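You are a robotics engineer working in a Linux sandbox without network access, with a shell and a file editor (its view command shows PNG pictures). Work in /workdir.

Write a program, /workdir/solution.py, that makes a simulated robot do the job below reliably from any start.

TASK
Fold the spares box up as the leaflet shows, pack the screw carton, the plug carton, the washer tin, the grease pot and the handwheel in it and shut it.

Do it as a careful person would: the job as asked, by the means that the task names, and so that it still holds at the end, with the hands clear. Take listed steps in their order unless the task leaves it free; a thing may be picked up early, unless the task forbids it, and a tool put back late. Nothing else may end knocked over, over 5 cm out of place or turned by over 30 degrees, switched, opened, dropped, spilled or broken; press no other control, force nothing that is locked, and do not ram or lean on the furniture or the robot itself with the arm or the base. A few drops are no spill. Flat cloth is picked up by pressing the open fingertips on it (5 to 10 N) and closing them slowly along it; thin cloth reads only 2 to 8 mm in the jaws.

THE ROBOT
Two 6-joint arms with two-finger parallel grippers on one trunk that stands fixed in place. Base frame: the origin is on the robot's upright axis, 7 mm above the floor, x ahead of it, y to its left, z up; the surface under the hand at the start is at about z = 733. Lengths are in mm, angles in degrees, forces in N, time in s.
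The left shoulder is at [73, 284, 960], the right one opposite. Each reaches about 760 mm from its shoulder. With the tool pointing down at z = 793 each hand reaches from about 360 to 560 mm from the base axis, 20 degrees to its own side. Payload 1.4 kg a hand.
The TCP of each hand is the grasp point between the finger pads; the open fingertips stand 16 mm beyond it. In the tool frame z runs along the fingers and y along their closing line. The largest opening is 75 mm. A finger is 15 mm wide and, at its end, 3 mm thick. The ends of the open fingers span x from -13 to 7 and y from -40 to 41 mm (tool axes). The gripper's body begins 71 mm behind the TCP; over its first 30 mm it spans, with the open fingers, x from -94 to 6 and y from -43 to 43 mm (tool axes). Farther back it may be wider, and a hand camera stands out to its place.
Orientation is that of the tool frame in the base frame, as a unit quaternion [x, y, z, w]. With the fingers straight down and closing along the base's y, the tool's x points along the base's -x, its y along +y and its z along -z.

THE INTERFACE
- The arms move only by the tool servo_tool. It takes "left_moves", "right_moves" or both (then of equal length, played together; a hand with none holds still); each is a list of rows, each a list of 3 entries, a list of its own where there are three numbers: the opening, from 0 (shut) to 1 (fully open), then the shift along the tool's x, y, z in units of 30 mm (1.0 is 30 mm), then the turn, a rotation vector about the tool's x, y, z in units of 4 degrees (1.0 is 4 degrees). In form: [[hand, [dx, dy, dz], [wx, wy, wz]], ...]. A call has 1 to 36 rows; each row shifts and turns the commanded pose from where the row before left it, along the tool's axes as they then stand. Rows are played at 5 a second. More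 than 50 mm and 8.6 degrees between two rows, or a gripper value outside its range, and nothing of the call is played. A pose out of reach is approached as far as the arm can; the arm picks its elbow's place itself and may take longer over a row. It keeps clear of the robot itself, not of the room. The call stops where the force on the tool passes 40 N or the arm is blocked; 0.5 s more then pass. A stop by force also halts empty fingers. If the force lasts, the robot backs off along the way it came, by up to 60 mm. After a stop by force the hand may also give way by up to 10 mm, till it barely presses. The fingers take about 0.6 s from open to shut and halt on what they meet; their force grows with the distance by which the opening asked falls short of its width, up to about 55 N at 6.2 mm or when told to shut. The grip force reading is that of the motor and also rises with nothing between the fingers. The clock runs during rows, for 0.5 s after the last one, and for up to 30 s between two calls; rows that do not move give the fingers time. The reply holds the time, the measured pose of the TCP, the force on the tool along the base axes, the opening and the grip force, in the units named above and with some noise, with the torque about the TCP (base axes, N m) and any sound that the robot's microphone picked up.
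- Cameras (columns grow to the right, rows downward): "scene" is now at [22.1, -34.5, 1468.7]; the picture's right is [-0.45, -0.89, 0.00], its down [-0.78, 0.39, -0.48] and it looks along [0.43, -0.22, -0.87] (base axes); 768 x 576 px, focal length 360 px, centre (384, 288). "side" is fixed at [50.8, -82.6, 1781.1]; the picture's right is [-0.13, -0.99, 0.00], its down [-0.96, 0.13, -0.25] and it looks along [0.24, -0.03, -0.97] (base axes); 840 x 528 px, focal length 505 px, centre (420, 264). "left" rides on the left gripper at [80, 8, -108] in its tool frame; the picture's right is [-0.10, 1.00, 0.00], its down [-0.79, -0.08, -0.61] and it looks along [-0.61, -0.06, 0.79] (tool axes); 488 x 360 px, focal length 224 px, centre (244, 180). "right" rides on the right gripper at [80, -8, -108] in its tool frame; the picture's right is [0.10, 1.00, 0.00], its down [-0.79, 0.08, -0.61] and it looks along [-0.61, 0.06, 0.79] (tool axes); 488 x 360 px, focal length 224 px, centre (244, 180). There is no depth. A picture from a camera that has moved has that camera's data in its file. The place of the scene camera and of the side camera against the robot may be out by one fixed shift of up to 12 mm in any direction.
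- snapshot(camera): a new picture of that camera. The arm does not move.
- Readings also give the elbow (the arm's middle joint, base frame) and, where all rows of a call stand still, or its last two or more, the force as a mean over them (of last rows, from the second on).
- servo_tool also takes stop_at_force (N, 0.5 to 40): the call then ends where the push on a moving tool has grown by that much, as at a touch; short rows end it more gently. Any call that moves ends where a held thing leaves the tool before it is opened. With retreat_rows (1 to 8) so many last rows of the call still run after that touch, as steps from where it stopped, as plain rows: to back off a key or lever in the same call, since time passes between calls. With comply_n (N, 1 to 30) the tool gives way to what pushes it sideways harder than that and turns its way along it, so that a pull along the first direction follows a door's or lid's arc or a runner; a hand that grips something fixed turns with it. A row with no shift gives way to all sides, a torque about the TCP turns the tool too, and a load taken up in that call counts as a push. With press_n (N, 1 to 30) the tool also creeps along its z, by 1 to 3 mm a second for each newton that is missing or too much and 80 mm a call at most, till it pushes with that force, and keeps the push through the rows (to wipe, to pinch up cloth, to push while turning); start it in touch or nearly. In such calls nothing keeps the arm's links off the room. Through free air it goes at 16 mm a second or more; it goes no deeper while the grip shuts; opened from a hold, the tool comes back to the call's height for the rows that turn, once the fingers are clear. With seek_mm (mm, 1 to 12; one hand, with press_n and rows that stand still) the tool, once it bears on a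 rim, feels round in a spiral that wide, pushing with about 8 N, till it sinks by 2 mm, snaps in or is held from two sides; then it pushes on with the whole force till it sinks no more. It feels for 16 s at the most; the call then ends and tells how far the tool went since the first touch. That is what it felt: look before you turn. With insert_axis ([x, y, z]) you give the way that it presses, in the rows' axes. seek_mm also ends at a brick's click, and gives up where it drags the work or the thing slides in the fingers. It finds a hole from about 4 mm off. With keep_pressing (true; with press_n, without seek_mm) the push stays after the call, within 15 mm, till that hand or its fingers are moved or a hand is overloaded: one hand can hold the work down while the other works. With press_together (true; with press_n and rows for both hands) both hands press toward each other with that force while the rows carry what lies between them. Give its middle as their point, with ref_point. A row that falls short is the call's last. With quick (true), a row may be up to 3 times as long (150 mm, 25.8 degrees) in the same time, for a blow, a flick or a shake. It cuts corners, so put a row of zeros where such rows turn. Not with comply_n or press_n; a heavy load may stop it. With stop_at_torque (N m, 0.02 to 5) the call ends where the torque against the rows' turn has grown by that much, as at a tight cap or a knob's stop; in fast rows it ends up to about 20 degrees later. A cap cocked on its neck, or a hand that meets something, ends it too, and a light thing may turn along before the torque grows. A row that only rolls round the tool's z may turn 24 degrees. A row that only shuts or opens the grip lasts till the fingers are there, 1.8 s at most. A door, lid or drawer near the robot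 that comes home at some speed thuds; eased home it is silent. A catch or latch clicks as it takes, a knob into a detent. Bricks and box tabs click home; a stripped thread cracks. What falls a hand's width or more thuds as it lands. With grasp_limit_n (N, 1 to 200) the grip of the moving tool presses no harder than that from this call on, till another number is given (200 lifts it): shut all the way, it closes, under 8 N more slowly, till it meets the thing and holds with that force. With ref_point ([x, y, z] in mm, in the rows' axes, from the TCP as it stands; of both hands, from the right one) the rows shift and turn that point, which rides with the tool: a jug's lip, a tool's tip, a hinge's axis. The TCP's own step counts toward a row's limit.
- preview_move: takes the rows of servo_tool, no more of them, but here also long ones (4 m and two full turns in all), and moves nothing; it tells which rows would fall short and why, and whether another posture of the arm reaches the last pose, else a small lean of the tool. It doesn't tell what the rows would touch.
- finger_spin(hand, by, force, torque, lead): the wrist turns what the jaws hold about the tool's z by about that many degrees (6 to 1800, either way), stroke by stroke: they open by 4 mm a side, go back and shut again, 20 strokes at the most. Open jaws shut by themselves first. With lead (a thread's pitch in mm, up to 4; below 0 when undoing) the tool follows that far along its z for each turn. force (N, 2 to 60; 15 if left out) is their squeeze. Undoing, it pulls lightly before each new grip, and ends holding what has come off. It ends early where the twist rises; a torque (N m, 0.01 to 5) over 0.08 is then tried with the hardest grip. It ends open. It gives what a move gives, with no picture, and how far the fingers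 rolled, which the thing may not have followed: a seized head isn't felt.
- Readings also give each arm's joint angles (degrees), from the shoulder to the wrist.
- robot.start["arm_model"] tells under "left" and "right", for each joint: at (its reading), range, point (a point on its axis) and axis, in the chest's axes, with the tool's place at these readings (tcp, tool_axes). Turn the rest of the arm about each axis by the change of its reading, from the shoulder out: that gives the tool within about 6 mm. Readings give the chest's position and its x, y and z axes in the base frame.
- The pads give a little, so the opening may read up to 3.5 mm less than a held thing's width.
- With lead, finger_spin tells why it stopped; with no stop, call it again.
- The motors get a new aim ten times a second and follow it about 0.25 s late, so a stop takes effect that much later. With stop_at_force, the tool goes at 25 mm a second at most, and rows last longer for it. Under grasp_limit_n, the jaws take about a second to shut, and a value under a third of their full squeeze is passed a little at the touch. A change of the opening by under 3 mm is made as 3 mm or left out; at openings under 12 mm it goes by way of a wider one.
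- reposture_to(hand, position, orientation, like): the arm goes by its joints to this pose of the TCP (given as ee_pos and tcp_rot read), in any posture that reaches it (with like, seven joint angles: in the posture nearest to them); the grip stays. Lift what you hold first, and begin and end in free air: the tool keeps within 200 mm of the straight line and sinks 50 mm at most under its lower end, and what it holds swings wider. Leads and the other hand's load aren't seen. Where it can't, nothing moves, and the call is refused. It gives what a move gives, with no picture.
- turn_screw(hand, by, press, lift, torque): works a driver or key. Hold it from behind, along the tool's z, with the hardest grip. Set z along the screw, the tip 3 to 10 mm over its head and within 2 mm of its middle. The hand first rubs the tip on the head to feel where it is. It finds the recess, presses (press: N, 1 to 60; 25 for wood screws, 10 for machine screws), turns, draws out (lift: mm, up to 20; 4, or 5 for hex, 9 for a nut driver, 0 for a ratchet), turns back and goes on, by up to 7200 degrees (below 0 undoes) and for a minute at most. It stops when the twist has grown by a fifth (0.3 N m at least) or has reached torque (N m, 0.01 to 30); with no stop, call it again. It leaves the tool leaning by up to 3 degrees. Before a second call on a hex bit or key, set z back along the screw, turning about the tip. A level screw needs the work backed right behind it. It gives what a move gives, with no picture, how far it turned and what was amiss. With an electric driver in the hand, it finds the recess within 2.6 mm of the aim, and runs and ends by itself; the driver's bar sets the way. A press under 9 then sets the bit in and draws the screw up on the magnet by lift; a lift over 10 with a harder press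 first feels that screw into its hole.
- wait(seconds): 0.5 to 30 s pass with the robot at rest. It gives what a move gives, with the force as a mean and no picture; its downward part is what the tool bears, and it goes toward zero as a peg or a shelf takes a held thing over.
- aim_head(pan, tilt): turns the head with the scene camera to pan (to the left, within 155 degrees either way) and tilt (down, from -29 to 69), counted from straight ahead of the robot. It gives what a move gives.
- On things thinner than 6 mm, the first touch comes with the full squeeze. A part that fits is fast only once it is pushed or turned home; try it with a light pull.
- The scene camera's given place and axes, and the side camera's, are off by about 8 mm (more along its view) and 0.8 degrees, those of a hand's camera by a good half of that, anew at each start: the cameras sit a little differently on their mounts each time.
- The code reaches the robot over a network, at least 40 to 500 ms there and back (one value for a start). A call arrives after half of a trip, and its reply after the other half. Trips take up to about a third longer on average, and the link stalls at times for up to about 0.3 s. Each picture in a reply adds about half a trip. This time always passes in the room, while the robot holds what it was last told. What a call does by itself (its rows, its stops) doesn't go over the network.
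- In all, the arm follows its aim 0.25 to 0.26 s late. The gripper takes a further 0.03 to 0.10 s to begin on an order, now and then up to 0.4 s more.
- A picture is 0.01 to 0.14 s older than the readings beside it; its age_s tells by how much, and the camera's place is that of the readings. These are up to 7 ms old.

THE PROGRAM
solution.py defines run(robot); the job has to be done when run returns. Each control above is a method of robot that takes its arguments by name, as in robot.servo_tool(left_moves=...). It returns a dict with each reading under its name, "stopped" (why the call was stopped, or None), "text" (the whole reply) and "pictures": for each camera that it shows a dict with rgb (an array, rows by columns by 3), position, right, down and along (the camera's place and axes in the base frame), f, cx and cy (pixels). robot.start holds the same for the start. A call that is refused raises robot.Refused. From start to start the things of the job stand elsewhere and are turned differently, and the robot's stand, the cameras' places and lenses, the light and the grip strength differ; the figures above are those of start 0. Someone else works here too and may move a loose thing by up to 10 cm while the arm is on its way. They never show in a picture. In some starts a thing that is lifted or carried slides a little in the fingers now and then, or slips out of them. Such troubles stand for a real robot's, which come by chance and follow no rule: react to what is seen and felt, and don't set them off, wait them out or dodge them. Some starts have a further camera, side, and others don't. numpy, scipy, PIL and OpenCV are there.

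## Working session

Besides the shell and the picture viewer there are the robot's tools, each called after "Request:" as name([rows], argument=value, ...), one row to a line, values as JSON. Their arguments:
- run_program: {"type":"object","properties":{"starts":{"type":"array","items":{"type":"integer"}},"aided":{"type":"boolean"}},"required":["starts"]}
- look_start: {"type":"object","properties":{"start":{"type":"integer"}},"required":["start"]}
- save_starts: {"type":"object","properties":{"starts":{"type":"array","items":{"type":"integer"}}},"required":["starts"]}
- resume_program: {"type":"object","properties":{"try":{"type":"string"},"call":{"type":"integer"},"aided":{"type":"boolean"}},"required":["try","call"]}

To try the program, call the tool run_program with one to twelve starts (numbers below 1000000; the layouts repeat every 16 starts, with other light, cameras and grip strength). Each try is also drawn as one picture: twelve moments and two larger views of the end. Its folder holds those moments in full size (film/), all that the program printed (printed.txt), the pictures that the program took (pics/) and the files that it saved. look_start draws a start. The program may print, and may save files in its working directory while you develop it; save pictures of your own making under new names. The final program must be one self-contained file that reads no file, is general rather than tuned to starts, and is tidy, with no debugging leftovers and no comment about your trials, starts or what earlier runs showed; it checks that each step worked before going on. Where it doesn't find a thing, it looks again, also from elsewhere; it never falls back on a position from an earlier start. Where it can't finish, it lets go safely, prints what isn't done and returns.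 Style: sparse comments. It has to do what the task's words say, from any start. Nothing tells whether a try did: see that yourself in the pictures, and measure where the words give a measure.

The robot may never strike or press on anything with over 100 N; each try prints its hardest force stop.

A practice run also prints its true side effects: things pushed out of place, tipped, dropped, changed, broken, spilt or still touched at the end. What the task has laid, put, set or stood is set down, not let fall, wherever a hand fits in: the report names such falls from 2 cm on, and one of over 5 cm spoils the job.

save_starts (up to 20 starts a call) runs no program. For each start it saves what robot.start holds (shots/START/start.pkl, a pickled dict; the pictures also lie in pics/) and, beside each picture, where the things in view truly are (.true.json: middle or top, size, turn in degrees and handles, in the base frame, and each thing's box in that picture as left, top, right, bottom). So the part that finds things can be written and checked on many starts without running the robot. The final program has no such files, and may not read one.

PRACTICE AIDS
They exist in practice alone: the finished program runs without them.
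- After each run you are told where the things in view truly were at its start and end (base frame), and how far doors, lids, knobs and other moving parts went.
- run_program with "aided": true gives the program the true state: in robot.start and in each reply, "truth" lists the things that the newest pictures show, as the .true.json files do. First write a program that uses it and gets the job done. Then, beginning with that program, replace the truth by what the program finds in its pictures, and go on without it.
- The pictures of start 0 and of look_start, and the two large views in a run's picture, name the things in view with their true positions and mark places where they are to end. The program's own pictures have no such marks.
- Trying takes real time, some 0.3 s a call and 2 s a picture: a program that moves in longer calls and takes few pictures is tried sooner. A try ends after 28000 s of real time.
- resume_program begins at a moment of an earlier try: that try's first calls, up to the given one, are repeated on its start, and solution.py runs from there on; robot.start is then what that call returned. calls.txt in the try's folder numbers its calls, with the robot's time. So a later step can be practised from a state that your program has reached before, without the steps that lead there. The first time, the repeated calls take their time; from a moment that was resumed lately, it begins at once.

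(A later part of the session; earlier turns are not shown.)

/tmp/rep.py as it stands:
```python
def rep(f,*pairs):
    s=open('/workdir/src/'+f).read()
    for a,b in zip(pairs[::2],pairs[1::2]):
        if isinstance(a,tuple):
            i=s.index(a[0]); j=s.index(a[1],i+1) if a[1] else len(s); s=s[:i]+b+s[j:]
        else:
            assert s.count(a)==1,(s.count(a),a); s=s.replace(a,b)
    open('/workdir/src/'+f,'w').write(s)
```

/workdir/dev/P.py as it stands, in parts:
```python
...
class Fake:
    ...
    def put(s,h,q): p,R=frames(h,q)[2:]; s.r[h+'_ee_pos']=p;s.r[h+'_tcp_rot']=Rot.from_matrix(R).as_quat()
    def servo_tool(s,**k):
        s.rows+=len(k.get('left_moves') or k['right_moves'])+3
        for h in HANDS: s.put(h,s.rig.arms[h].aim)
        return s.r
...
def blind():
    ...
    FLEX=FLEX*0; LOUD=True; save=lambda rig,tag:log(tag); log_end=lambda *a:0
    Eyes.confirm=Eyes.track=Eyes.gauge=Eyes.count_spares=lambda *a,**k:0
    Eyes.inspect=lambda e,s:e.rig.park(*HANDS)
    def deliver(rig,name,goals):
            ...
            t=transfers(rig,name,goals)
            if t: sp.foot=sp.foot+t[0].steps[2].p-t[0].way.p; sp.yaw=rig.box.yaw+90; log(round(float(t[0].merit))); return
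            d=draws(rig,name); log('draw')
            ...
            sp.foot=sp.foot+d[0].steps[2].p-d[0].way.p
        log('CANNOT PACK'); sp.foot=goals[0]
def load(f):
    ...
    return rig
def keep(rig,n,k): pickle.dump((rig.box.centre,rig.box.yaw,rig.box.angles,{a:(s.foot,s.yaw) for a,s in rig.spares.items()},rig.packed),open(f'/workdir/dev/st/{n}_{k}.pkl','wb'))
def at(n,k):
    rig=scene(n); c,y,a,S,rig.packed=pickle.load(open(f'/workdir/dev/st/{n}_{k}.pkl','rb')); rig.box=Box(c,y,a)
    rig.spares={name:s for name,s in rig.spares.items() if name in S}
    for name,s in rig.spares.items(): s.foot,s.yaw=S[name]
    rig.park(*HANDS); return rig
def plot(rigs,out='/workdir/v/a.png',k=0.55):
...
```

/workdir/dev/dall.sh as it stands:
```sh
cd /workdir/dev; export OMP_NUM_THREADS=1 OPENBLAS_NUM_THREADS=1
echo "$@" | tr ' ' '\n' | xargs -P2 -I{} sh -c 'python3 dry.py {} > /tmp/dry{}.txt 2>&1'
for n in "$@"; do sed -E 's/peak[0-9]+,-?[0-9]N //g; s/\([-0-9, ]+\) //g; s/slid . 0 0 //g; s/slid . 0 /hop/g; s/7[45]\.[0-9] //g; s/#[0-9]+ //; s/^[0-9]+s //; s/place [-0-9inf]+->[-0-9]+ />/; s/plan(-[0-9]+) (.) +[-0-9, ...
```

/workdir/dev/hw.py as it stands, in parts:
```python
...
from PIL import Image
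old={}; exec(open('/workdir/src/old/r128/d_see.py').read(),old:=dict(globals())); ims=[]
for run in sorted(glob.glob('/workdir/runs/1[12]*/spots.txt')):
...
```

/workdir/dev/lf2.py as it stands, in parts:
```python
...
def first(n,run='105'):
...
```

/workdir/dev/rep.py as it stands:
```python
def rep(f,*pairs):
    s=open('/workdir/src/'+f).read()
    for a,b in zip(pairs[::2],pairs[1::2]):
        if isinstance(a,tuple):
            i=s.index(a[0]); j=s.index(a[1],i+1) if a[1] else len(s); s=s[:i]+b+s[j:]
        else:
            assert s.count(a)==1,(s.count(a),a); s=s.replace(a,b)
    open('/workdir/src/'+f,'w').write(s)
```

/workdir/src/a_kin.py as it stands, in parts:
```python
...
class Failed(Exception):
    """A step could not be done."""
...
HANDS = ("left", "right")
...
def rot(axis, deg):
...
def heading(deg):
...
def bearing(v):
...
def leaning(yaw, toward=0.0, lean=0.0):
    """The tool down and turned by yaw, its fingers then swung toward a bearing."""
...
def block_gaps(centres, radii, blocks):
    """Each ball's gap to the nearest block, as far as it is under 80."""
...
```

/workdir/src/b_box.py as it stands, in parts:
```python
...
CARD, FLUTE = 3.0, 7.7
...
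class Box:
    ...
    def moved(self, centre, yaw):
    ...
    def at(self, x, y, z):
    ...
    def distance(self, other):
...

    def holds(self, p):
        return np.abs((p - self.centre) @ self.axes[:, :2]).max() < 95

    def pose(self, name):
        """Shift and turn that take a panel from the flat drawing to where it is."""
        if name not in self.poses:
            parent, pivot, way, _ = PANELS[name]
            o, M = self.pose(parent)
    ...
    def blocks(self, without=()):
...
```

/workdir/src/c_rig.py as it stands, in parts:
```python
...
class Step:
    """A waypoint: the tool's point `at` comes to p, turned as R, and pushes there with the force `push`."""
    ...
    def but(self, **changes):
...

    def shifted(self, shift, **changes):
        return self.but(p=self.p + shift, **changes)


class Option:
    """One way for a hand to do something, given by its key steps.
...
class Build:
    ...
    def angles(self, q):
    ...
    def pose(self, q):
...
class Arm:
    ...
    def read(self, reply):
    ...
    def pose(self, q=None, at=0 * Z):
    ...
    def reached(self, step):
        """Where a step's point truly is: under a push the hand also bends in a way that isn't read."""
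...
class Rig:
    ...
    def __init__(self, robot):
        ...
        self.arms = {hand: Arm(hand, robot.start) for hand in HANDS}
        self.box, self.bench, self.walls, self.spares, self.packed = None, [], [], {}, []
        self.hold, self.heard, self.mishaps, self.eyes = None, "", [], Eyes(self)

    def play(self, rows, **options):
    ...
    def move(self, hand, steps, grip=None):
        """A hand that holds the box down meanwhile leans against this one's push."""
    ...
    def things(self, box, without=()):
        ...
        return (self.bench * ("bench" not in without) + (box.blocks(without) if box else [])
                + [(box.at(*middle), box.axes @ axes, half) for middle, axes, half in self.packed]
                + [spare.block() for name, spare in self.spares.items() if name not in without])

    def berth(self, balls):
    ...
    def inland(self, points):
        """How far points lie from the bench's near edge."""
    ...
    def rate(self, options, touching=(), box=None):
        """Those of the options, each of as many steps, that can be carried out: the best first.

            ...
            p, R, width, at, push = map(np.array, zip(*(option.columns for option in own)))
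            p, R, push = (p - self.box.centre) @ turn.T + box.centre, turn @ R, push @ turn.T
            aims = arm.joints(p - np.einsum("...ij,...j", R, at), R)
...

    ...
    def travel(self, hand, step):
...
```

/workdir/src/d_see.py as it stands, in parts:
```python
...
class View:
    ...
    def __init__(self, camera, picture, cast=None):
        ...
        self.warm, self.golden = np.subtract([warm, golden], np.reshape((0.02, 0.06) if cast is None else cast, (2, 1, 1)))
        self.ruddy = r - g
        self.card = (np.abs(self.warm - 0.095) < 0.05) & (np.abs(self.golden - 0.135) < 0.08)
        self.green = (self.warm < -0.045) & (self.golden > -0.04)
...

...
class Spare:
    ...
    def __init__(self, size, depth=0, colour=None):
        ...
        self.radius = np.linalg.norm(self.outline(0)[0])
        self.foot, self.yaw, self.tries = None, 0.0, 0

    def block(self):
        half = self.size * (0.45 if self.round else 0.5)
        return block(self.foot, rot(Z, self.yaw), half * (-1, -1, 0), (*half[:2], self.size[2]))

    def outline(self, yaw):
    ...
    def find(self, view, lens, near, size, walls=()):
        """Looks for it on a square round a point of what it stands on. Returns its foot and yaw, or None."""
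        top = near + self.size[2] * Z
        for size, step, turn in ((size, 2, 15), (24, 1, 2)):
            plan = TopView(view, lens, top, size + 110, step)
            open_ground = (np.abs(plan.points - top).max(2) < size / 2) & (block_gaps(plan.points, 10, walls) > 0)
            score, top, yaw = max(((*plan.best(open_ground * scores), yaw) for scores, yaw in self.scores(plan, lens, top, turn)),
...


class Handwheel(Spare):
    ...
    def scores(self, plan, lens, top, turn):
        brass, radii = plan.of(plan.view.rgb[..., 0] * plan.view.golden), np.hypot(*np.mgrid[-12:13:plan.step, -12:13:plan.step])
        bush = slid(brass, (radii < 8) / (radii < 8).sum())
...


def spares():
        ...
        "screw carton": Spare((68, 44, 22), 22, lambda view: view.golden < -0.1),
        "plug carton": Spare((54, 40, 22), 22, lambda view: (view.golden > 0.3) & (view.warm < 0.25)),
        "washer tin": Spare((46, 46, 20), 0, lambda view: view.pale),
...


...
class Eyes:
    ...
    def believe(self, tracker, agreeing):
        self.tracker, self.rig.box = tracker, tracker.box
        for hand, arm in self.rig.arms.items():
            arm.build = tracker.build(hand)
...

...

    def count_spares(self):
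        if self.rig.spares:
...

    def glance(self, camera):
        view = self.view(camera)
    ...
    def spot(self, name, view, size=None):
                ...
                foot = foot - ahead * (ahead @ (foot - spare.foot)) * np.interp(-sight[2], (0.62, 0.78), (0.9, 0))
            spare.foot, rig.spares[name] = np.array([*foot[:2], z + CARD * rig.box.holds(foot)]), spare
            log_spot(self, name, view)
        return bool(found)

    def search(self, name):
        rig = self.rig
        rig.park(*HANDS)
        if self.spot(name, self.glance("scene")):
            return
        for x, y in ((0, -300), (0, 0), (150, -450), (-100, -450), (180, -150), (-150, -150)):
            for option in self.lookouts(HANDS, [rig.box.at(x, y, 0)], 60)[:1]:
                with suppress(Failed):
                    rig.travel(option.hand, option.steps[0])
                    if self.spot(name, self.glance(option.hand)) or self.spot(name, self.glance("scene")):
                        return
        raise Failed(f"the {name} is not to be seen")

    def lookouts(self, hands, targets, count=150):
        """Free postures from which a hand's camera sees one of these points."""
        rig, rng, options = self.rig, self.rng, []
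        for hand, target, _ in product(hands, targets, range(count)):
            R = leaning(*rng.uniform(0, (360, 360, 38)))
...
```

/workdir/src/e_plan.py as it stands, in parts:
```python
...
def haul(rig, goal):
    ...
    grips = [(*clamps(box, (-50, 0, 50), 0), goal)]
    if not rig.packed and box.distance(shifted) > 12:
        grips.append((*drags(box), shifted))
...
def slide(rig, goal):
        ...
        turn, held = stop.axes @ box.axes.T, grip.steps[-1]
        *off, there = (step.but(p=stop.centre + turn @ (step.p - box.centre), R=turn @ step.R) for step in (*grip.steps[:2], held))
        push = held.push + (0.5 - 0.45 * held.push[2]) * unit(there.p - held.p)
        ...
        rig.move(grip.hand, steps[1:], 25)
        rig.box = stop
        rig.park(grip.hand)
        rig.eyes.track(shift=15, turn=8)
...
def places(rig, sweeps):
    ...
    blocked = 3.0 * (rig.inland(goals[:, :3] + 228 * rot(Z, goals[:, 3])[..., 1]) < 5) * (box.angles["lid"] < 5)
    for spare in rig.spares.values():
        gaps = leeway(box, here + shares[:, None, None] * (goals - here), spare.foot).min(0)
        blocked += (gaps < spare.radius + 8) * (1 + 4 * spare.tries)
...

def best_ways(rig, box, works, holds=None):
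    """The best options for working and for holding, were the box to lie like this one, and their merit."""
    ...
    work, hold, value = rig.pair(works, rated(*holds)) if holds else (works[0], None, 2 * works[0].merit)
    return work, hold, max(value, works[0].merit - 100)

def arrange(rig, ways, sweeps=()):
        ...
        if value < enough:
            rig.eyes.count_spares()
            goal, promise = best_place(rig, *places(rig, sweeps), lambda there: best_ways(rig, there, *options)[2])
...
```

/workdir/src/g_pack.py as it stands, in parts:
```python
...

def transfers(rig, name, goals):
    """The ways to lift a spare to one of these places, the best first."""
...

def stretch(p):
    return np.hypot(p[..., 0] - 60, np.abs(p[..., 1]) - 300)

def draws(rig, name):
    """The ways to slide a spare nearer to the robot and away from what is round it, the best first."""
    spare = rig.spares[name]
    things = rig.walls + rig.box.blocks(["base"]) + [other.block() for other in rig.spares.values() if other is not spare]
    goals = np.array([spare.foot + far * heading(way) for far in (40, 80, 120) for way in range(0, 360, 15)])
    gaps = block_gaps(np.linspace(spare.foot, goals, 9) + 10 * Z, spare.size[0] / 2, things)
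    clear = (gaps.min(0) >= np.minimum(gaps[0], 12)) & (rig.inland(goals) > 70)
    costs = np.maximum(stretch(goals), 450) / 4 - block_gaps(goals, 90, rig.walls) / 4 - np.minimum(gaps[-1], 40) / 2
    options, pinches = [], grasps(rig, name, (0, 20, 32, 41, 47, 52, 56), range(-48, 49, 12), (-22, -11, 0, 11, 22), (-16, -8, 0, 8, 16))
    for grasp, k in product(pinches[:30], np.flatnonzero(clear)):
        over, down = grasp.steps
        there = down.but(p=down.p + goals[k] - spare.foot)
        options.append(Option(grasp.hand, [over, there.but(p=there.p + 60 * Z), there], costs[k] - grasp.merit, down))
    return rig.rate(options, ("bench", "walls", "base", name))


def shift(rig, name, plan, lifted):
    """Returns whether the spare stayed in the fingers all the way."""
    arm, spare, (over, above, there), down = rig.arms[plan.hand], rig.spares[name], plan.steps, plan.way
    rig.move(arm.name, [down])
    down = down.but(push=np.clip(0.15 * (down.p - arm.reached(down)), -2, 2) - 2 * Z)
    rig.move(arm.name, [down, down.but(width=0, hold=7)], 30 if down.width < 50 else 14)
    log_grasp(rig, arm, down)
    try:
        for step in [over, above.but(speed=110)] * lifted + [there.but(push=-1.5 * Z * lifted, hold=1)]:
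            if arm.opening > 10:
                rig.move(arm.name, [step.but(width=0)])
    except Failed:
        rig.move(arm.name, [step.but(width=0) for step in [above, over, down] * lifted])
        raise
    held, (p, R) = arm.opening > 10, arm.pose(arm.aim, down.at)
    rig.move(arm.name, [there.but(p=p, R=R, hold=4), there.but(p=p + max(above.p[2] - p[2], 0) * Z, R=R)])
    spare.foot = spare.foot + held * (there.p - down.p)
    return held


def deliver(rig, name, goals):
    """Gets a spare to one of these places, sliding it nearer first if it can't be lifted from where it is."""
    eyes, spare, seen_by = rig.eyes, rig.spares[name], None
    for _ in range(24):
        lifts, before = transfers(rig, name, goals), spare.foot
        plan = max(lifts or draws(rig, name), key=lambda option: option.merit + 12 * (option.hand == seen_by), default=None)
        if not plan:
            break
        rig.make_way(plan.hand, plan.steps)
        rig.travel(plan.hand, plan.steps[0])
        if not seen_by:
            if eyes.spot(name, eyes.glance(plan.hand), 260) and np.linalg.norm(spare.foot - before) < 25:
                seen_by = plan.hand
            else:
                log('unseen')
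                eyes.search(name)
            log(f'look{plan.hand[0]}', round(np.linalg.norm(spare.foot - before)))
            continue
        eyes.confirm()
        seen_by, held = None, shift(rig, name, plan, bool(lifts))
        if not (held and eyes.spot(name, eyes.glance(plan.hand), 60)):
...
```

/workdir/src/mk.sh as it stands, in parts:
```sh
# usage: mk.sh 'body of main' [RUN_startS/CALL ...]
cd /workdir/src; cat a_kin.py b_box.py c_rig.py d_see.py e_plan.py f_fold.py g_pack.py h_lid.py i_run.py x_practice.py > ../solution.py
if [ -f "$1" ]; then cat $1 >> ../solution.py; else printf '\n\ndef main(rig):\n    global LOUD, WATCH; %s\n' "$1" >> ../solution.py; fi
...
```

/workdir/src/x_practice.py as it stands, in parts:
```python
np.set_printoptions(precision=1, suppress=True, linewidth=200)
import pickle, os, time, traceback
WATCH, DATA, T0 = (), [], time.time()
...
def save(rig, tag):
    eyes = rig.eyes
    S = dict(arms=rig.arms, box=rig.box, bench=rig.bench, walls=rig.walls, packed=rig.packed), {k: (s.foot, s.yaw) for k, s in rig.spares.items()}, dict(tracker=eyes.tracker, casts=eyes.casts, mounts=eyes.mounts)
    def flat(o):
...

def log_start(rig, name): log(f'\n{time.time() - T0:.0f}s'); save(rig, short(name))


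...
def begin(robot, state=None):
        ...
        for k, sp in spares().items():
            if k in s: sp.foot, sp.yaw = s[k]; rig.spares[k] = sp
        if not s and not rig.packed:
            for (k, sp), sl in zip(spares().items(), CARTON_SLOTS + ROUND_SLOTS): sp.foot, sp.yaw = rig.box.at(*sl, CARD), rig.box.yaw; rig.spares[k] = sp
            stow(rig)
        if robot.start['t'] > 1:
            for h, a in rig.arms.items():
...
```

```bash
cd /workdir/dev; python3 - <<'E'
from rep import rep
rep('d_see.py',
"        self.ruddy = r - g\n","        self.ruddy, self.yellow = r - g, r * self.golden\n",
"plan.of(plan.view.rgb[..., 0] * plan.view.golden)","plan.of(plan.view.yellow)",
"(view.golden > 0.3) & (view.warm < 0.25)","(view.golden > 0.3) & (view.yellow > 14) & (view.warm < 0.25)",
'''        top = near + self.size[2] * Z
        for size''','''        top, clear = near + self.size[2] * Z, view.past_arms(lens) | (view.camera in HANDS)
        for size''',
"open_ground = (np.abs(plan.points - top).max(2) < size / 2) & (block_gaps(plan.points, 10, walls) > 0)",
"open_ground = plan.of(clear) * (np.abs(plan.points - top).max(2) < size / 2) * (block_gaps(plan.points, 10, walls) > 0)",
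('    def count_spares','    def glance'),
'''    def count(self, names):
        """Finds these spares again; one that isn't seen anywhere is taken to be hidden where it was."""
        self.rig.park(*HANDS)
        view = self.glance("scene")
        for name in names:
            with suppress(Failed):
                if not self.spot(name, view, 260):
                    self.search(name)

''',
('    def search','    def lookouts'),
'''    def search(self, name):
        rig = self.rig
        rig.park(*HANDS)
        last = [rig.spares[name].foot] if name in rig.spares else []
        if self.spot(name, self.glance("scene")):
            return
        for target in 2 * last + [rig.box.at(x, y, 0) for x, y in ((0, -300), (0, 0), (150, -450), (-100, -450), (180, -150), (-150, -150))]:
            for option in self.lookouts(HANDS, [target], 60)[:1]:
                with suppress(Failed):
                    rig.travel(option.hand, option.steps[0])
                    found = self.spot(name, self.glance(option.hand)) or self.spot(name, self.glance("scene"))
                    rig.park(option.hand)
                    if found:
                        return
        raise Failed(f"the {name} is not to be seen")

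''')
rep('b_box.py','''    def holds(self, p):
        return np.abs((p - self.centre) @ self.axes[:, :2]).max() < 95
''','''    def holds(self, p):
        return np.abs((p - self.centre) @ self.axes[:, :2]).max() < 86

    def carried(self, p, other):
        """Where points get to if they go with this box to the place of the other."""
        return other.centre + (p - self.centre) @ self.axes @ other.axes.T
''')
rep('c_rig.py',
'''        self.box, self.bench, self.walls, self.spares, self.packed = None, [], [], {}, []
        self.hold, self.heard, self.mishaps, self.eyes = None, "", [], Eyes(self)
''','''        self.box, self.bench, self.walls, self.spares = None, [], [], {}
        self.hold, self.heard, self.mishaps, self.eyes = None, "", [], Eyes(self)

    def loose(self):
        return {name: spare for name, spare in self.spares.items() if not spare.packed}

    def relocate(self, box):
        """What is packed goes with the box."""
        for spare in self.spares.values():
            spare.foot, spare.yaw = spare.place(self.box, box)
        self.box = box
''',
'''                + [(box.at(*middle), box.axes @ axes, half) for middle, axes, half in self.packed]
                + [spare.block() for name, spare in self.spares.items() if name not in without])
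''','''                + [spare.block(*spare.place(self.box, box)) for name, spare in self.spares.items() if name not in without])
''',
"p, R, push = (p - self.box.centre) @ turn.T + box.centre, turn @ R, push @ turn.T","p, R, push = self.box.carried(p, box), turn @ R, push @ turn.T")
rep('d_see.py',
'''        self.foot, self.yaw, self.tries = None, 0.0, 0

    def block(self):
        half = self.size * (0.45 if self.round else 0.5)
        return block(self.foot, rot(Z, self.yaw), half * (-1, -1, 0), (*half[:2], self.size[2]))
''','''        self.foot, self.yaw, self.packed, self.tries = None, 0.0, False, 0

    def place(self, box, moved):
        """Its foot and yaw once the box has been moved."""
        return (box.carried(self.foot, moved), self.yaw + moved.yaw - box.yaw) if self.packed else (self.foot, self.yaw)

    def block(self, foot, yaw):
        half = self.size * (0.45 if self.round else 0.5)
        return block(foot, rot(Z, yaw), half * (-1, -1, 0), (*half[:2], self.size[2]))
''',
'''        self.tracker, self.rig.box = tracker, tracker.box
''','''        self.tracker = tracker
        self.rig.relocate(tracker.box)
''',
'''            spare.foot, rig.spares[name] = np.array([*foot[:2], z + CARD * rig.box.holds(foot)]), spare
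''','''            spare.packed, rig.spares[name] = rig.box.holds(foot), spare
            spare.foot = np.array([*foot[:2], z + CARD * spare.packed])
''')
rep('e_plan.py',
"    if not rig.packed and box.distance(shifted) > 12:","    if len(rig.loose()) == len(rig.spares) and box.distance(shifted) > 12:",
"step.but(p=stop.centre + turn @ (step.p - box.centre), R=turn @ step.R)","step.but(p=box.carried(step.p, stop), R=turn @ step.R)",
"        rig.box = stop\n","        rig.relocate(stop)\n",
"    for spare in rig.spares.values():\n        gaps","    for spare in rig.loose().values():\n        gaps",
'''def best_ways(''','''def crowding(rig, box):
    """When the spares are to be packed, the fingers need room between them and the box."""
    lacks = [(1 + spare.tries) * max(40 - block_gaps(spare.foot[None], spare.radius, box.blocks())[0], 0) for spare in rig.loose().values()]
    return sum(lacks) / 2 * (box.angles["front wall"] > 80)


def best_ways(''',
"    return work, hold, max(value, works[0].merit - 100)","    return work, hold, max(value, works[0].merit - 100) - crowding(rig, box)",
"rig.eyes.count_spares()","rig.eyes.count(rig.loose())")
rep('g_pack.py',
('def transfers','def stretch'),
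'''def taken(steps, spare, goal, turn=0):
    """These steps round a spare, once it stands elsewhere."""
    return [step.but(p=goal + rot(Z, turn) @ (step.p - spare.foot), R=rot(Z, turn) @ step.R) for step in steps]


def transfers(rig, name, goals):
    """The ways to lift a spare to one of these places, the best first."""
    spare, options = rig.spares[name], []
    pitches = (-12, 0, 12, 22, 31) if stretch(np.array(goals)).max() < 570 else (0, 16, 31, 38, 45)
    for grasp, turn in product(grasps(rig, name, pitches, (-12, 0, 12))[:90], range(0, 360, 30)):
        (over, down), (yaw, width) = grasp.steps, grasp.way
        turned_steps = taken(grasp.steps, spare, 0, rig.box.yaw + turn - yaw)
        cost = (0 if spare.round else 10 * abs(heading(turn)[1])) - grasp.merit
        for rank, goal in enumerate(goals):
            options.append(Option(grasp.hand, [over, *(step.shifted(goal, width=width + 14) for step in turned_steps)], cost + rank / 2, down))
    return [option for option in rig.rate(options, ("bench", "base", name)) if option.merit > -65]


''',
('def draws','def shift'),
'''def draws(rig, name):
    """The ways to slide a spare nearer to the robot and away from what is round it, the best first."""
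    spare, things = rig.spares[name], rig.walls + rig.things(rig.box, ("bench", "base", name))
    goals = np.array([spare.foot + far * heading(way) for far in (40, 80, 120) for way in range(0, 360, 15)])
    gaps = block_gaps(np.linspace(spare.foot, goals, 9) + 10 * Z, spare.radius, things)
    clear = (gaps.min(0) >= np.minimum(gaps[0], 10)) & (rig.inland(goals) > 70)
    costs = np.maximum(stretch(goals), 450) / 4 - block_gaps(goals, 90, rig.walls) / 4 - np.minimum(gaps[-1], 40) / 2
    options, pinches = [], grasps(rig, name, (0, 20, 32, 41, 47, 52, 56), range(-48, 49, 12), (-22, -11, 0, 11, 22), (-16, -8, 0, 8, 16))
    for grasp, k in product(pinches[:30], np.flatnonzero(clear)):
        over, down = grasp.steps
        midway = [down.shifted(share * (goals[k] - spare.foot), width=grasp.way[1]) for share in (0.25, 0.5, 0.75)]
        options.append(Option(grasp.hand, [over, *taken(grasp.steps, spare, goals[k]), *midway], costs[k] - grasp.merit, down))
    return rig.rate(options, ("bench", "walls", "base", name))


''',
('def shift',None),
'''def shift(rig, name, plan, lifted):
    """Returns whether the spare stayed in the fingers all the way."""
    arm, spare, (over, above, there), down = rig.arms[plan.hand], rig.spares[name], plan.steps[:3], plan.way
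    rig.move(arm.name, [down.shifted(8 * Z), down.but(speed=18)])
    down = down.but(push=np.clip(0.15 * (down.p - arm.reached(down)), -2, 2) - 2 * Z)
    rig.move(arm.name, [down, down.but(width=0, hold=7)], 30 if down.width < 50 else 14)
    log_grasp(rig, arm, down)
    legs = [[over], [above.but(speed=110)], [there.shifted(8 * Z), there.but(push=-1.5 * Z, speed=18, hold=1)]] if lifted else [[there.but(hold=1)]]
    clear = over
    try:
        for leg in legs:
            if arm.opening > 10:
                rig.move(arm.name, [step.but(width=0) for step in leg])
                clear = over if leg[0] is over else above
    except Failed:
        rig.move(arm.name, [step.but(width=0) for step in [clear, over, down] * lifted])
        raise
    held, (p, R) = arm.opening > 10, arm.pose(arm.aim, down.at)
    rig.move(arm.name, [clear.but(p=p, R=R, hold=4), clear])
    spare.foot = spare.foot + held * (there.p - down.p)
    return held


def deliver(rig, name, goals):
    """Gets a spare to one of these places, sliding it nearer first if it can't be lifted from where it is."""
    eyes, spare, seen_by = rig.eyes, rig.spares[name], None
    for _ in range(18):
        lifts, before = transfers(rig, name, goals), spare.foot
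        plan = max(lifts or draws(rig, name), key=lambda option: option.merit + 12 * (option.hand == seen_by), default=None)
        if not plan:
            break
        rig.make_way(plan.hand, plan.steps)
        rig.travel(plan.hand, plan.steps[0])
        if not seen_by:
            if not eyes.spot(name, eyes.glance(plan.hand), 260) or np.linalg.norm(spare.foot - before) > 25:
                log('unseen')
                eyes.search(name)
            seen_by = np.linalg.norm(spare.foot - before) < 25 and plan.hand
            log(f'look{plan.hand[0]}', round(np.linalg.norm(spare.foot - before)))
            continue
        eyes.confirm()
        seen_by, held = None, shift(rig, name, plan, bool(lifts))
        if not (held and eyes.spot(name, eyes.glance(plan.hand), 60)):
            log('unseen')
            eyes.search(name)
        log('held' if held else 'LOST', 'lift' if lifts else 'draw', np.linalg.norm(goals - spare.foot, axis=1).min().round())
        if held and np.linalg.norm(goals - spare.foot, axis=1).min() < 11:
            spare.tries = 0
            return
    raise Failed(f"the {name} could not be moved")


def clear_way(rig, goal):
    """Sets the spares that would be in the way of the box aside, toward the bench's end."""
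    poses = np.linspace([*rig.box.centre, rig.box.yaw], [*goal.centre, goal.yaw], 11)
    spots = np.array([(x, y, goal.centre[2]) for x, y in product(range(250, 740, 14), range(-700, 200, 14))])
    spots = spots[(rig.inland(spots) > 55) & (stretch(spots) < 650) & (block_gaps(spots, 65, rig.walls) > 0)]
    for name, spare in rig.loose().items():
        if leeway(rig.box, poses[1:], spare.foot).min() < spare.radius + 8 and spare.tries < 2:
            gaps = np.minimum(leeway(rig.box, poses[:, None], spots).min(0) - spare.radius - 18,
                              block_gaps(spots, spare.radius + 8, rig.things(rig.box, ("bench", name))))
            costs = spots @ rig.bench[0][1][:, 1] / 8 + np.maximum(stretch(spots), 560) / 6 - np.minimum(gaps, 25)
            free = []
            for k in np.argsort(costs):
                if gaps[k] > 0 and all(np.linalg.norm(spots[k] - other) > 25 for other in free):
                    free.append(spots[k])
            log('aside', name, len(free))
            spare.tries += 1
            if not free:
                raise Failed(f"there is no room for the {name}")
            deliver(rig, name, free[:24])


def pack_all(rig):
    def ways(box):
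        turns = [box.axes @ leaning(yaw) @ rot(Y, -pitch) for yaw, pitch in product((0, 180), (0, 15))]
        steps = [[Step(box.at(*slot, 15), R, 50) for slot in CARTON_SLOTS + ROUND_SLOTS] for R in turns]
        return [([Option(hand, own, 10) for own in steps], (*ALL_CARD, *rig.spares))]

    def vacant(slot):
        return all(np.linalg.norm(spare.foot - slot) > 30 for spare in rig.spares.values())

    hand = HANDS[int(sum(spare.foot[1] for spare in rig.spares.values()) < 0)]
    log_start(rig, 'pack')
    for _ in range(14):
        name, spare = min(rig.loose().items(), key=lambda item: (item[1].tries, stretch(item[1].foot)))
        log('|', name)
        try:
            arrange(rig, ways)
            slots = [rig.box.at(*slot, CARD) for slot in (ROUND_SLOTS if spare.round else CARTON_SLOTS)]
            spare.tries += 1
            deliver(rig, name, list(filter(vacant, slots)) or slots)
        except Failed as failure:
            log('FAILED', failure)
            rig.let_go()
            rig.eyes.track()
            rig.eyes.count(rig.spares)
        if not rig.loose():
            rig.eyes.count(rig.spares)
        if not rig.loose():
            return
    raise Failed("these could not be packed: " + ", ".join(rig.loose()))
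''')
rep('x_practice.py',", packed=rig.packed), {k: (s.foot, s.yaw)","), {k: (s.foot, s.yaw)",
"sp.foot, sp.yaw = s[k]; rig.spares[k] = sp","sp.foot, sp.yaw = s[k]; sp.packed = rig.box.holds(sp.foot); rig.spares[k] = sp",
('        if not s and not rig.packed:',"        if robot.start['t'] > 1"),
'''        if not s:
            for (k, sp), sl in zip(spares().items(), CARTON_SLOTS + ROUND_SLOTS): sp.foot, sp.yaw, sp.packed = rig.box.at(*sl, CARD), rig.box.yaw, True; rig.spares[k] = sp
''')
s=open('P.py').read()
s=s.replace("Eyes.count_spares","Eyes.count").replace("sp.yaw=rig.box.yaw+90; log(round(float(t[0].merit))); return","sp.yaw+=bearing((t[0].steps[2].R@t[0].way.R.T)[:,0]); sp.packed=rig.box.holds(sp.foot); sp.tries=0; log(round(float(t[0].merit))); return").replace("log('CANNOT PACK'); sp.foot=goals[0]","raise Failed('CANNOT MOVE')")
s=s.replace(",rig.packed),open",",0),open").replace("c,y,a,S,rig.packed=","c,y,a,S,_=").replace("s.foot,s.yaw=S[name]\n","s.foot,s.yaw=S[name]; s.packed=rig.box.holds(s.foot)\n")
open('P.py','w').write(s)
E
grep -n "packed\|\.block()" ../src/*.py | grep -v "spare.packed\|sp.packed" | cut -c1-150; grep -n "^def rot" -A8 ../src/a_kin.py; time TO=8 sh dall.sh 7 13
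```

```text
../src/c_rig.py:145:        """What is packed goes with the box."""
../src/d_see.py:325:    """A thing to be packed. It shows its colour down to some depth below its top."""
../src/d_see.py:333:        self.foot, self.yaw, self.packed, self.tries = None, 0.0, False, 0
../src/d_see.py:337:        return (box.carried(self.foot, moved), self.yaw + moved.yaw - box.yaw) if self.packed else (self.foot, self.yaw)
../src/e_plan.py:201:    """When the spares are to be packed, the fingers need room between them and the box."""
../src/g_pack.py:166:    raise Failed("these could not be packed: " + ", ".join(rig.loose()))
../src/i_run.py:29:    print("The box is folded, packed and shut.")
37:def rot(axis, deg):
38-    x, y, z = axis
39-    K, angle = np.array([[0, -z, y], [z, 0, -x], [-y, x, 0]]), np.radians(deg)[..., None, None]
40-    return np.eye(3) + np.sin(angle) * K + (1 - np.cos(angle)) * (K @ K)
41-
42-
43-def turned(vector):
44-    return Rot.from_rotvec(vector, degrees=True).as_matrix()
45-
== 7 ls >360,170,42 -31r  rs >340,120,52 -33l  lfe -19r  rfe -23l  lbe >440,140,82 aside carton 3 -25 aside tin 6 -31 -36r  rbe -30l  wt >320,140,32 -29r  wt -30r -4l -6l -30r W FAILED the inner wall is not between the fingers  wt -38r -4l -6l -38r W FAILED the inner wall is not between the fingers  wt >320,80,22 -38r -4l -9l -38r W FAILED the inner wall is not between the fingers  wt -39r -4l -9l -39r W FAILED the inner wall is not between the fingers  wt >360,40,22 -31r -4l -4l -31r W FAILED the inner wall is not

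== 13 ls >360,80,55 -48r  rs >340,60,45 aside carton 13 -20 -40l  lfe -19r  rfe -26l  lbe >420,80,55 aside handwheel 15 -23 -45r  rbe >380,80,55 -34l  wt >340,20,35 -28r  wt -22r -4l -5l -22r W FAILED the inner wall is not between the fingers  wt -28r -4l -5l -28r W FAILED the inner wall is not between the fingers  wt -39r -5l -5l -39r W FAILED the inner wall is not between the fingers  wt -45r -5l -5r -45r W FAILED the inner wall is not between the fingers  wt >380,-20,55 -40r -5l -5l -40r W FAILED the inner wall 

real	1m37.284s
user	2m50.557s
sys	0m0.862s
```

```bash
cd /workdir/dev; python3 - <<'E'
from rep import rep
rep('g_pack.py',
'''    def vacant(slot):
        return all(np.linalg.norm(spare.foot - slot) > 30 for spare in rig.spares.values())

''','',
'''            slots = [rig.box.at(*slot, CARD) for slot in (ROUND_SLOTS if spare.round else CARTON_SLOTS)]
            spare.tries += 1
            deliver(rig, name, list(filter(vacant, slots)) or slots)
''','''            spare.tries += 1
            deliver(rig, name, vacancies(rig, name))
''',
'def pack_all(','''def vacancies(rig, name):
    """The free slots for a spare in the box or, if others have strayed onto them, any free spots there."""
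    spare, others = rig.spares[name], rig.things(rig.box, (*ALL_CARD, name))
    for spots, radius in ((ROUND_SLOTS if spare.round else CARTON_SLOTS, 20), (product(range(-50, 51, 20), repeat=2), spare.radius)):
        spots = np.array([rig.box.at(*spot, CARD) for spot in spots])
        free = block_gaps(spots + 10 * Z, radius, others) > 0
        if free.any():
            return spots[free]
    raise Failed(f"there is no room for the {name}")


def pack_all(''')
s=open('P.py').read()
s=s.replace("for h in HANDS: s.put(h,s.rig.arms[h].aim)","for h in HANDS: s.put(h,s.rig.arms[h].aim); s.r[h+'_opening']=s.rig.arms[h].width or 9")
open('P.py','w').write(s)
E
time TO=8 sh dall.sh 8 13 9 7 14 10 4 1
```

```text
== 8 ls >380,100,49 aside carton 18 -17 aside tin 23 -20 aside pot 23 -39 -14r  rs >360,60,59 -33l  lfe -19r  rfe -27l  lbe >420,120,59 -43r  rbe -37l  wt >340,40,29 -27r  wt -24r -4l -5l -24r W 9 9 9 9 9 9 9 9 9 9 9 9 9 9 9 9 9  p | carton >380,20,29 -27r | tin -27r | carton -27r | handwheel -27r draw -10 | pot -27r draw -22 

== 13 ls >360,80,55 -48r  rs >340,60,45 aside carton 13 -20 -40l  lfe -19r  rfe -26l  lbe >420,80,55 aside handwheel 15 -23 -45r  rbe >380,80,55 -34l  wt >340,20,35 -28r  wt -22r -4l -5l -22r W 9 9 9 9 9 9 9 9 9 9 9 9 9 9 9 9 9  p | carton >340,20,55 -27r | carton -27r | handwheel -27r | tin -27r | pot -27r draw -22 

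== 9 ls >360,60,56 aside carton 23 -18 aside carton 27 -29 -14r  rs >360,20,56 -45l  lfe -20r  rfe -27l  lbe >400,80,56 -56r  rbe -38l  wt >340,40,36 -29r  wt -22r -4l -5l -22r W 9 9 9 9 9 9 9 9 9 9 9 9 9 9 9 9 9  p | tin >360,20,46 -27r | carton -27r | pot -27r | carton -27r | handwheel -27r draw -15 

== 7 ls >360,170,42 -31r  rs >340,120,52 -33l  lfe -19r  rfe -23l  lbe >440,140,82 aside carton 3 -25 aside tin 6 -31 -36r  rbe -30l  wt >320,140,32 -29r  wt -30r -4l -6l -30r W 9 9 9 9 9 9 9 9 9 9 9 9 9 9 9 9 9  p | carton >360,60,52 -27r | tin -27r | carton -27r | handwheel -27r | pot -27r draw -27 

== 14 rs -37l  ls >420,100,50 -33r  lfe -18r  rfe >320,120,30 -23l  lbe >420,100,40 -42r  rbe >340,20,50 -34l  wt >360,60,30 -27r  wt -26r -4l -4l -26r W 9 9 9 9 9 9 9 9 9 9 9 9 9 9 9 9 9  p | pot -41r | carton -41r draw -26 | tin -41r | carton -41r draw -59 | handwheel -41r draw -15 

== 10 rs >300,70,45 -26l  ls >340,100,55 -39r  lfe -20r  rfe -36l  lbe >420,60,65 aside tin 14 -25 -51r  rbe -33l  wt >300,120,65 -45l  wt >360,0,35 -25r -4l -4l -25r W 9 9 9 9 9 9 9 9 9 9 9 9 9 9 9 9 9  p | tin -35r | handwheel -35r | pot -35r draw -22 | carton -35r draw draw -43 | carton -35r draw -61 

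== 4 rs -37l  ls >320,120,70 -31r  lfe -20r  rfe >340,80,60 -51l  lbe >420,20,40 aside carton 10 -45 aside carton 8 -28 -44r  rbe -30l  wt >340,0,20 -25r  wt -20r -4l -5l -20r W 9 9 9 9 9 9 9 9 9 9 9 9 9 9 9 9 9  p | handwheel -33r | carton -33r | pot -33r | carton -33r draw -27 | tin -33r draw -34 

== 1 rs >290,120,40 -37l  ls >340,180,50 -39r  lfe -18r  rfe >340,160,40 -24l  lbe >420,-100,10 aside carton 10 -29 aside carton 9 -30 -36l  rbe -27l  wt >360,80,30 -25r  wt -20r -4l -4l -20r W 9 9 9 9 9 9 9 9 9 9 9 9 9 9 9 9 9  p | pot >400,0,50 -27r | carton -27r | tin -27r | carton -27r | handwheel -27r draw -16 

real	3m57.769s
user	6m56.973s
sys	0m3.165s
```

```bash
cd /workdir/dev; cat > ls.py <<'E'
import sys,re,glob
for r in sorted(glob.glob(f'/workdir/runs/{sys.argv[1]}_*'),key=lambda r:int(r.split('start')[1])):
    out=[]
    for l in open(r+'/log.txt').read().split('\n'):
        m=re.search(r'<(\w+)@(\d+)>',l)
        if not m: continue
        f=[w for w,p in (('slip','slip'),('STOP','STOP'),('leaf','LEAFLET'),('thud','thud'),('moved','has moved'),('uns','unseen'),('LOST','LOST (lift|draw)'),('UNS','UNSURE'),('ERR','ERR'),('a','aside')) for _ in re.findall(p,l.replace('slipped',''))]
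        f+=['F:'+x[:22] for x in re.findall(r'FAILED (?!the finger slipped|the box has moved|the arms were)(.{0,30})',l)]
        t=re.search(r'=> \[[^]]*\] -?\d+ .*?\b'+m[1]+r'(-?\d+)/(-?\d+)',l)
        out.append(m[1]+(f'@{m[2]}' if f else '')+(':'+t[1]+('/'+t[2])*(abs(int(t[1])-int(t[2]))>4) if t else '')+(f'({",".join(f)})' if f else ''))
    print(r.split('start')[1]+':',*out)
E
python3 ls.py 144 | cut -c1-700 | grep -v '^2[369]'
```

```text
17: rs:89 ls:91 lfe:89 rfe:88 lbe@320:89(a,a) rbe:90 wt@452:49/37(STOP,leaf) wt:80 p@584(uns,uns,uns,uns,uns,uns,uns,uns,uns,uns,uns,uns,uns,uns,F:the handwheel could no,F:the handwheel is not t) lf:78 rlw@953:0(slip) rlw@990:0(slip) rlw:98 llw:97 l:12 bw:13/25 bw:13 bw:88 end
18: ls:90 rs:0 rs:86 lfe:89 rfe@332:2(slip) rfe:87 lbe:90 rbe:89 wt:-1/4 wt:46/41 wt@598:81(STOP) p@664(uns,uns,uns,uns,uns,uns,uns,uns,uns,uns,uns,uns,uns,uns,uns,uns,uns,uns,uns,uns,uns,uns,uns,F:the handwheel could no) lf:69 rlw:0 rlw:101 llw:94 l:14 bw:13 bw:88 end
19: rs:94 ls@129:56(slip) ls:93 lfe:89 rfe:89 lbe:90 rbe:90 wt:49/35 wt:80 p@573(uns,uns,uns,uns,uns,uns,uns,uns,uns,uns,uns,uns,uns,uns,uns,uns,uns,uns,uns,uns,uns,uns,F:the handwheel could no) lf:71 rlw:95 llw:92 l:12 bw:12 bw:88 end
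20: rs:88 ls:89 lfe:88 rfe:88 lbe@352:89(a,a) rbe@433:90(a) wt:47/36 wt@551:79/84(STOP) p@630(uns,LOST) lf:72 rlw:90 llw:94 l:10 bw:11 bw:13 bw:88 end
22: rs:92 ls:86 lfe:89 rfe:89 lbe:89 rbe:89 wt:45/40 wt@539:79(STOP,STOP) p@607(uns,uns,uns,uns,uns,uns,uns,uns,uns,uns,uns,uns,uns,uns,uns,uns,uns) lf@805:50(slip) lf:70 rlw:94 llw:96 l:14 bw:14 bw:88 end
24: ls@49:87(a,a,a) rs@195:0(a,F:the grease pot could n) rs@207:0(a,F:the grease pot could n) rs@219:90(uns,a) lfe@333:89(a) rfe:89 lbe
25: ls@49:92(a,a) rs:94 lfe:89 rfe@326:5(slip) rfe@385:79(slip) rfe:93 lbe:92 rbe@516:89(a) wt@582:-0/10(a,a,a,F:the grease pot could n) wt@619:-0(a,a,a,F:the grease pot could n) wt@657:47/42(a) wt:80 p@792(uns) lf:67 rlw:95 llw:95 l:15 bw:14/20 bw:88 end
28: ls:90 rs:94 lfe:89 rfe:89 lbe:92 rbe:89 wt:46 wt@458:46(moved,UNS) wt@488:80(STOP) p lf:72 rlw:98 llw:97 l:14 bw:9 bw:13 bw:88 end
30: rs:90 ls:91 lfe:89 rfe@294:88(a,a) lbe@375:89(a) rbe:89 wt:-0 wt:49/39 wt:80 p@632(moved,uns,uns,uns,uns,uns,uns,uns,uns,uns,uns,uns,uns,uns,uns,uns,uns,uns,uns,uns,uns,uns,uns,ERR,F:the handwheel could no,F:the grease pot is not )
```

```bash
cd /workdir/runs; for a in 17:452 18:598 20:551 22:539 28:488; do grep "@${a#*:}>" 144_start${a%:*}/log.txt | sed -E 's/stopped in row//g; s/  +/ /g' | cut -c1-520; done; grep -h "^[0-9]*s <bw" 144_start20/log.txt 144_start28/log.txt | cut -c1-260
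```

```text
976s <wt@452> place -150->-68 300,200,59 slid r 4 4 plan-71 l (20, 1, 9) -25,50 peak82,-0N [491 STOP 26 (left hand): the held thing left the tool; the comma] DRIFT left [ 0.1 0.6 -1. 0.8 -0.3 0.4] DRIFT right [ 1.2 0.7 -1.8 0.9 0.9 0.4] [500 LEAFLET 4] g 14/18/18,49/37/37,1/9/9 => [11. -0.] 0 fw14/18 wt49/37 iw1/9 lbe89/85 #6 
1461s <wt@598> plan-30 r (0, 1, 20) 25,50 plan-4 l (0, -1, -10) plan-4 l (0, 1, 10) plan-32 r (0, 1, 20) 25,50 [640 STOP 2 (right hand): the held thing left the tool; the comma] W 28.7 15.4 15.7 16.5 [647 click, click] 17.4 DRIFT right [ 1. 1. -1.2 0.7 0.8 1. ] DRIFT left [1.6 0.6 0.2 0.8 0.8 1.8] g 90/89/88,81/78/78,98/98/98 => [-3. -4.] -1 wt81/78 iw98/98 #7 
1348s <wt@551> place -150->-44 360,120,50 slid l 5 5 plan-36 r (0, 1, 20) 25,50 plan-5 l (0, -1, 0) plan-5 r (0, 1, 0) plan-36 r (-20, 1, 20) 25,50 [597 STOP 1 (right hand): the held thing left the tool; the comma] W 29.7 14.8 15.4 16.6 [613 click, click] 17.6 DRIFT right [ 0.7 1. -0.8 -0.2 0.6 0. ] DRIFT left [ 0.9 2.3 -0.2 0.9 0.8 0.4] g 90/92/91,79/84/84,100/100/100 => [ 1. -0.] 1 wt79/84 iw100/100 #7 
1327s <wt@539> plan-30 r (20, 1, 0) 25,50 plan-4 l (0, -1, -10) plan-5 l (0, 1, 0) plan-30 r (20, 1, 0) 25,50 [583 STOP 2 (right hand): the held thing left the tool; the comma] [584 STOP 3 (right hand): the held thing left the tool; the comma] W 29.7 15.4 15.7 16.8 [590 click, click] 17.6 DRIFT right [ 0.7 -0.4 -0. 0.3 1. 0.8] DRIFT left [ 0.9 2. -0.9 1.4 0.7 -0.3] g 90/91/91,79/80/80,100/96/96 => [-2. 4.] -1 wt79/80 iw100/96 #7 
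1103s <wt@488> plan-26 r (20, 1, 0) 25,50 plan-4 r (0, 1, 10) plan-15 r (50, 1, 0) plan-26 r (20, 1, 0) 25,50 [530 STOP 2 (right hand): the held thing left the tool; the comma] W 29.7 15.5 15.8 17.3 17.5 17.6 [539 click, click] 18.4 19.6 20.5 DRIFT right [ 0. 0.4 0.1 -1.2 -0. 0. ] DRIFT left [ 0.8 2.2 -1.7 1.4 1.5 0.1] g 90/92/91,80/80/80,99/96/96 => [ 5. -1.] 0 wt80/80 iw99/96 #7 
2373s <bw@984> plan-24 l (-40, 1, 20) 0,10 g 11/10/10,12/12/12,68/70/70  g 11/12/12,12/10/10,68/69/70  => [1. 3.] 1 bw11/12 l12/10 
2464s <bw@1010> plan-22 l (-40, 1, 30) 0,10 g 13/13/14,12/12/12,68/69/69  g 13/16/16,12/8/9,68/70/71  => [1. 3.] 0 bw13/16 l12/9 #13 
2554s <bw@1036> place -150->-17 560,20,138 slid l 6 6 plan-13 l (0, 1, 30) 0,139 lag [ 1. -6.  5.] lag [-1. -7.  2.] lag [-3. -8. -2.] lag [-3. -6.  2.] g 88/86/86,12/96/96,68/89/89  g 88/88/88,95/94/94,85/81/81  => [0. 3.] 0 wt80/84 bw88/88 l95/94 lf85/81 rbe
2475s <bw@916> place -150->-27 440,-80,145 slid r 7 7 plan-27 r (40, 1, 20) 0,10 g 9/8/9,13/13/14,70/72/72  g 9/13/12,13/7/8,70/77/77  => [4. 1.] -1 bw9/12 l13/8 lf70/77 lbe92/87 
2595s <bw@952> plan-18 r (40, 1, 20) 0,10 g 13/8/8,14/18/17,67/74/74  g 13/13/14,14/13/13,67/73/70  => [3. 0.] 0 bw13/14 l14/13 lbe92/87 #13 
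2691s <bw@978> place -124->-18 460,0,134 slid l 5 5 plan-16 l (30, 1, 30) 0,139 lag [-4. -5.  4.] lag [-1. -3.  4.] lag [-1. -4.  2.] lag [-1. -4.  6.] g 88/88/88,95/94/94,67/89/89  g 88/87/86,95/95/92,85/91/91  => [ 4. -0.] 0 bw88/86 l95/92 lf85/91 lbe90/86 
```

```bash
cd /workdir/dev; python3 - <<'E'
from rep import rep
rep('x_practice.py',"log(f'\\n{time.time() - T0:.0f}s'); save","log(f'\\n{time.time() - T0:.0f}s'); print(rig.robot.n, resource.getrusage(0).ru_maxrss // 1024, round(time.process_time()), file=open('mem.txt', 'a')); save","import pickle, os, time, traceback","import pickle, os, time, traceback, resource")
E
cd ../src; sh mk.sh 'job(rig)'; mkdir -p old/r145; cp *.py old/r145
```

```text
(no output)
```

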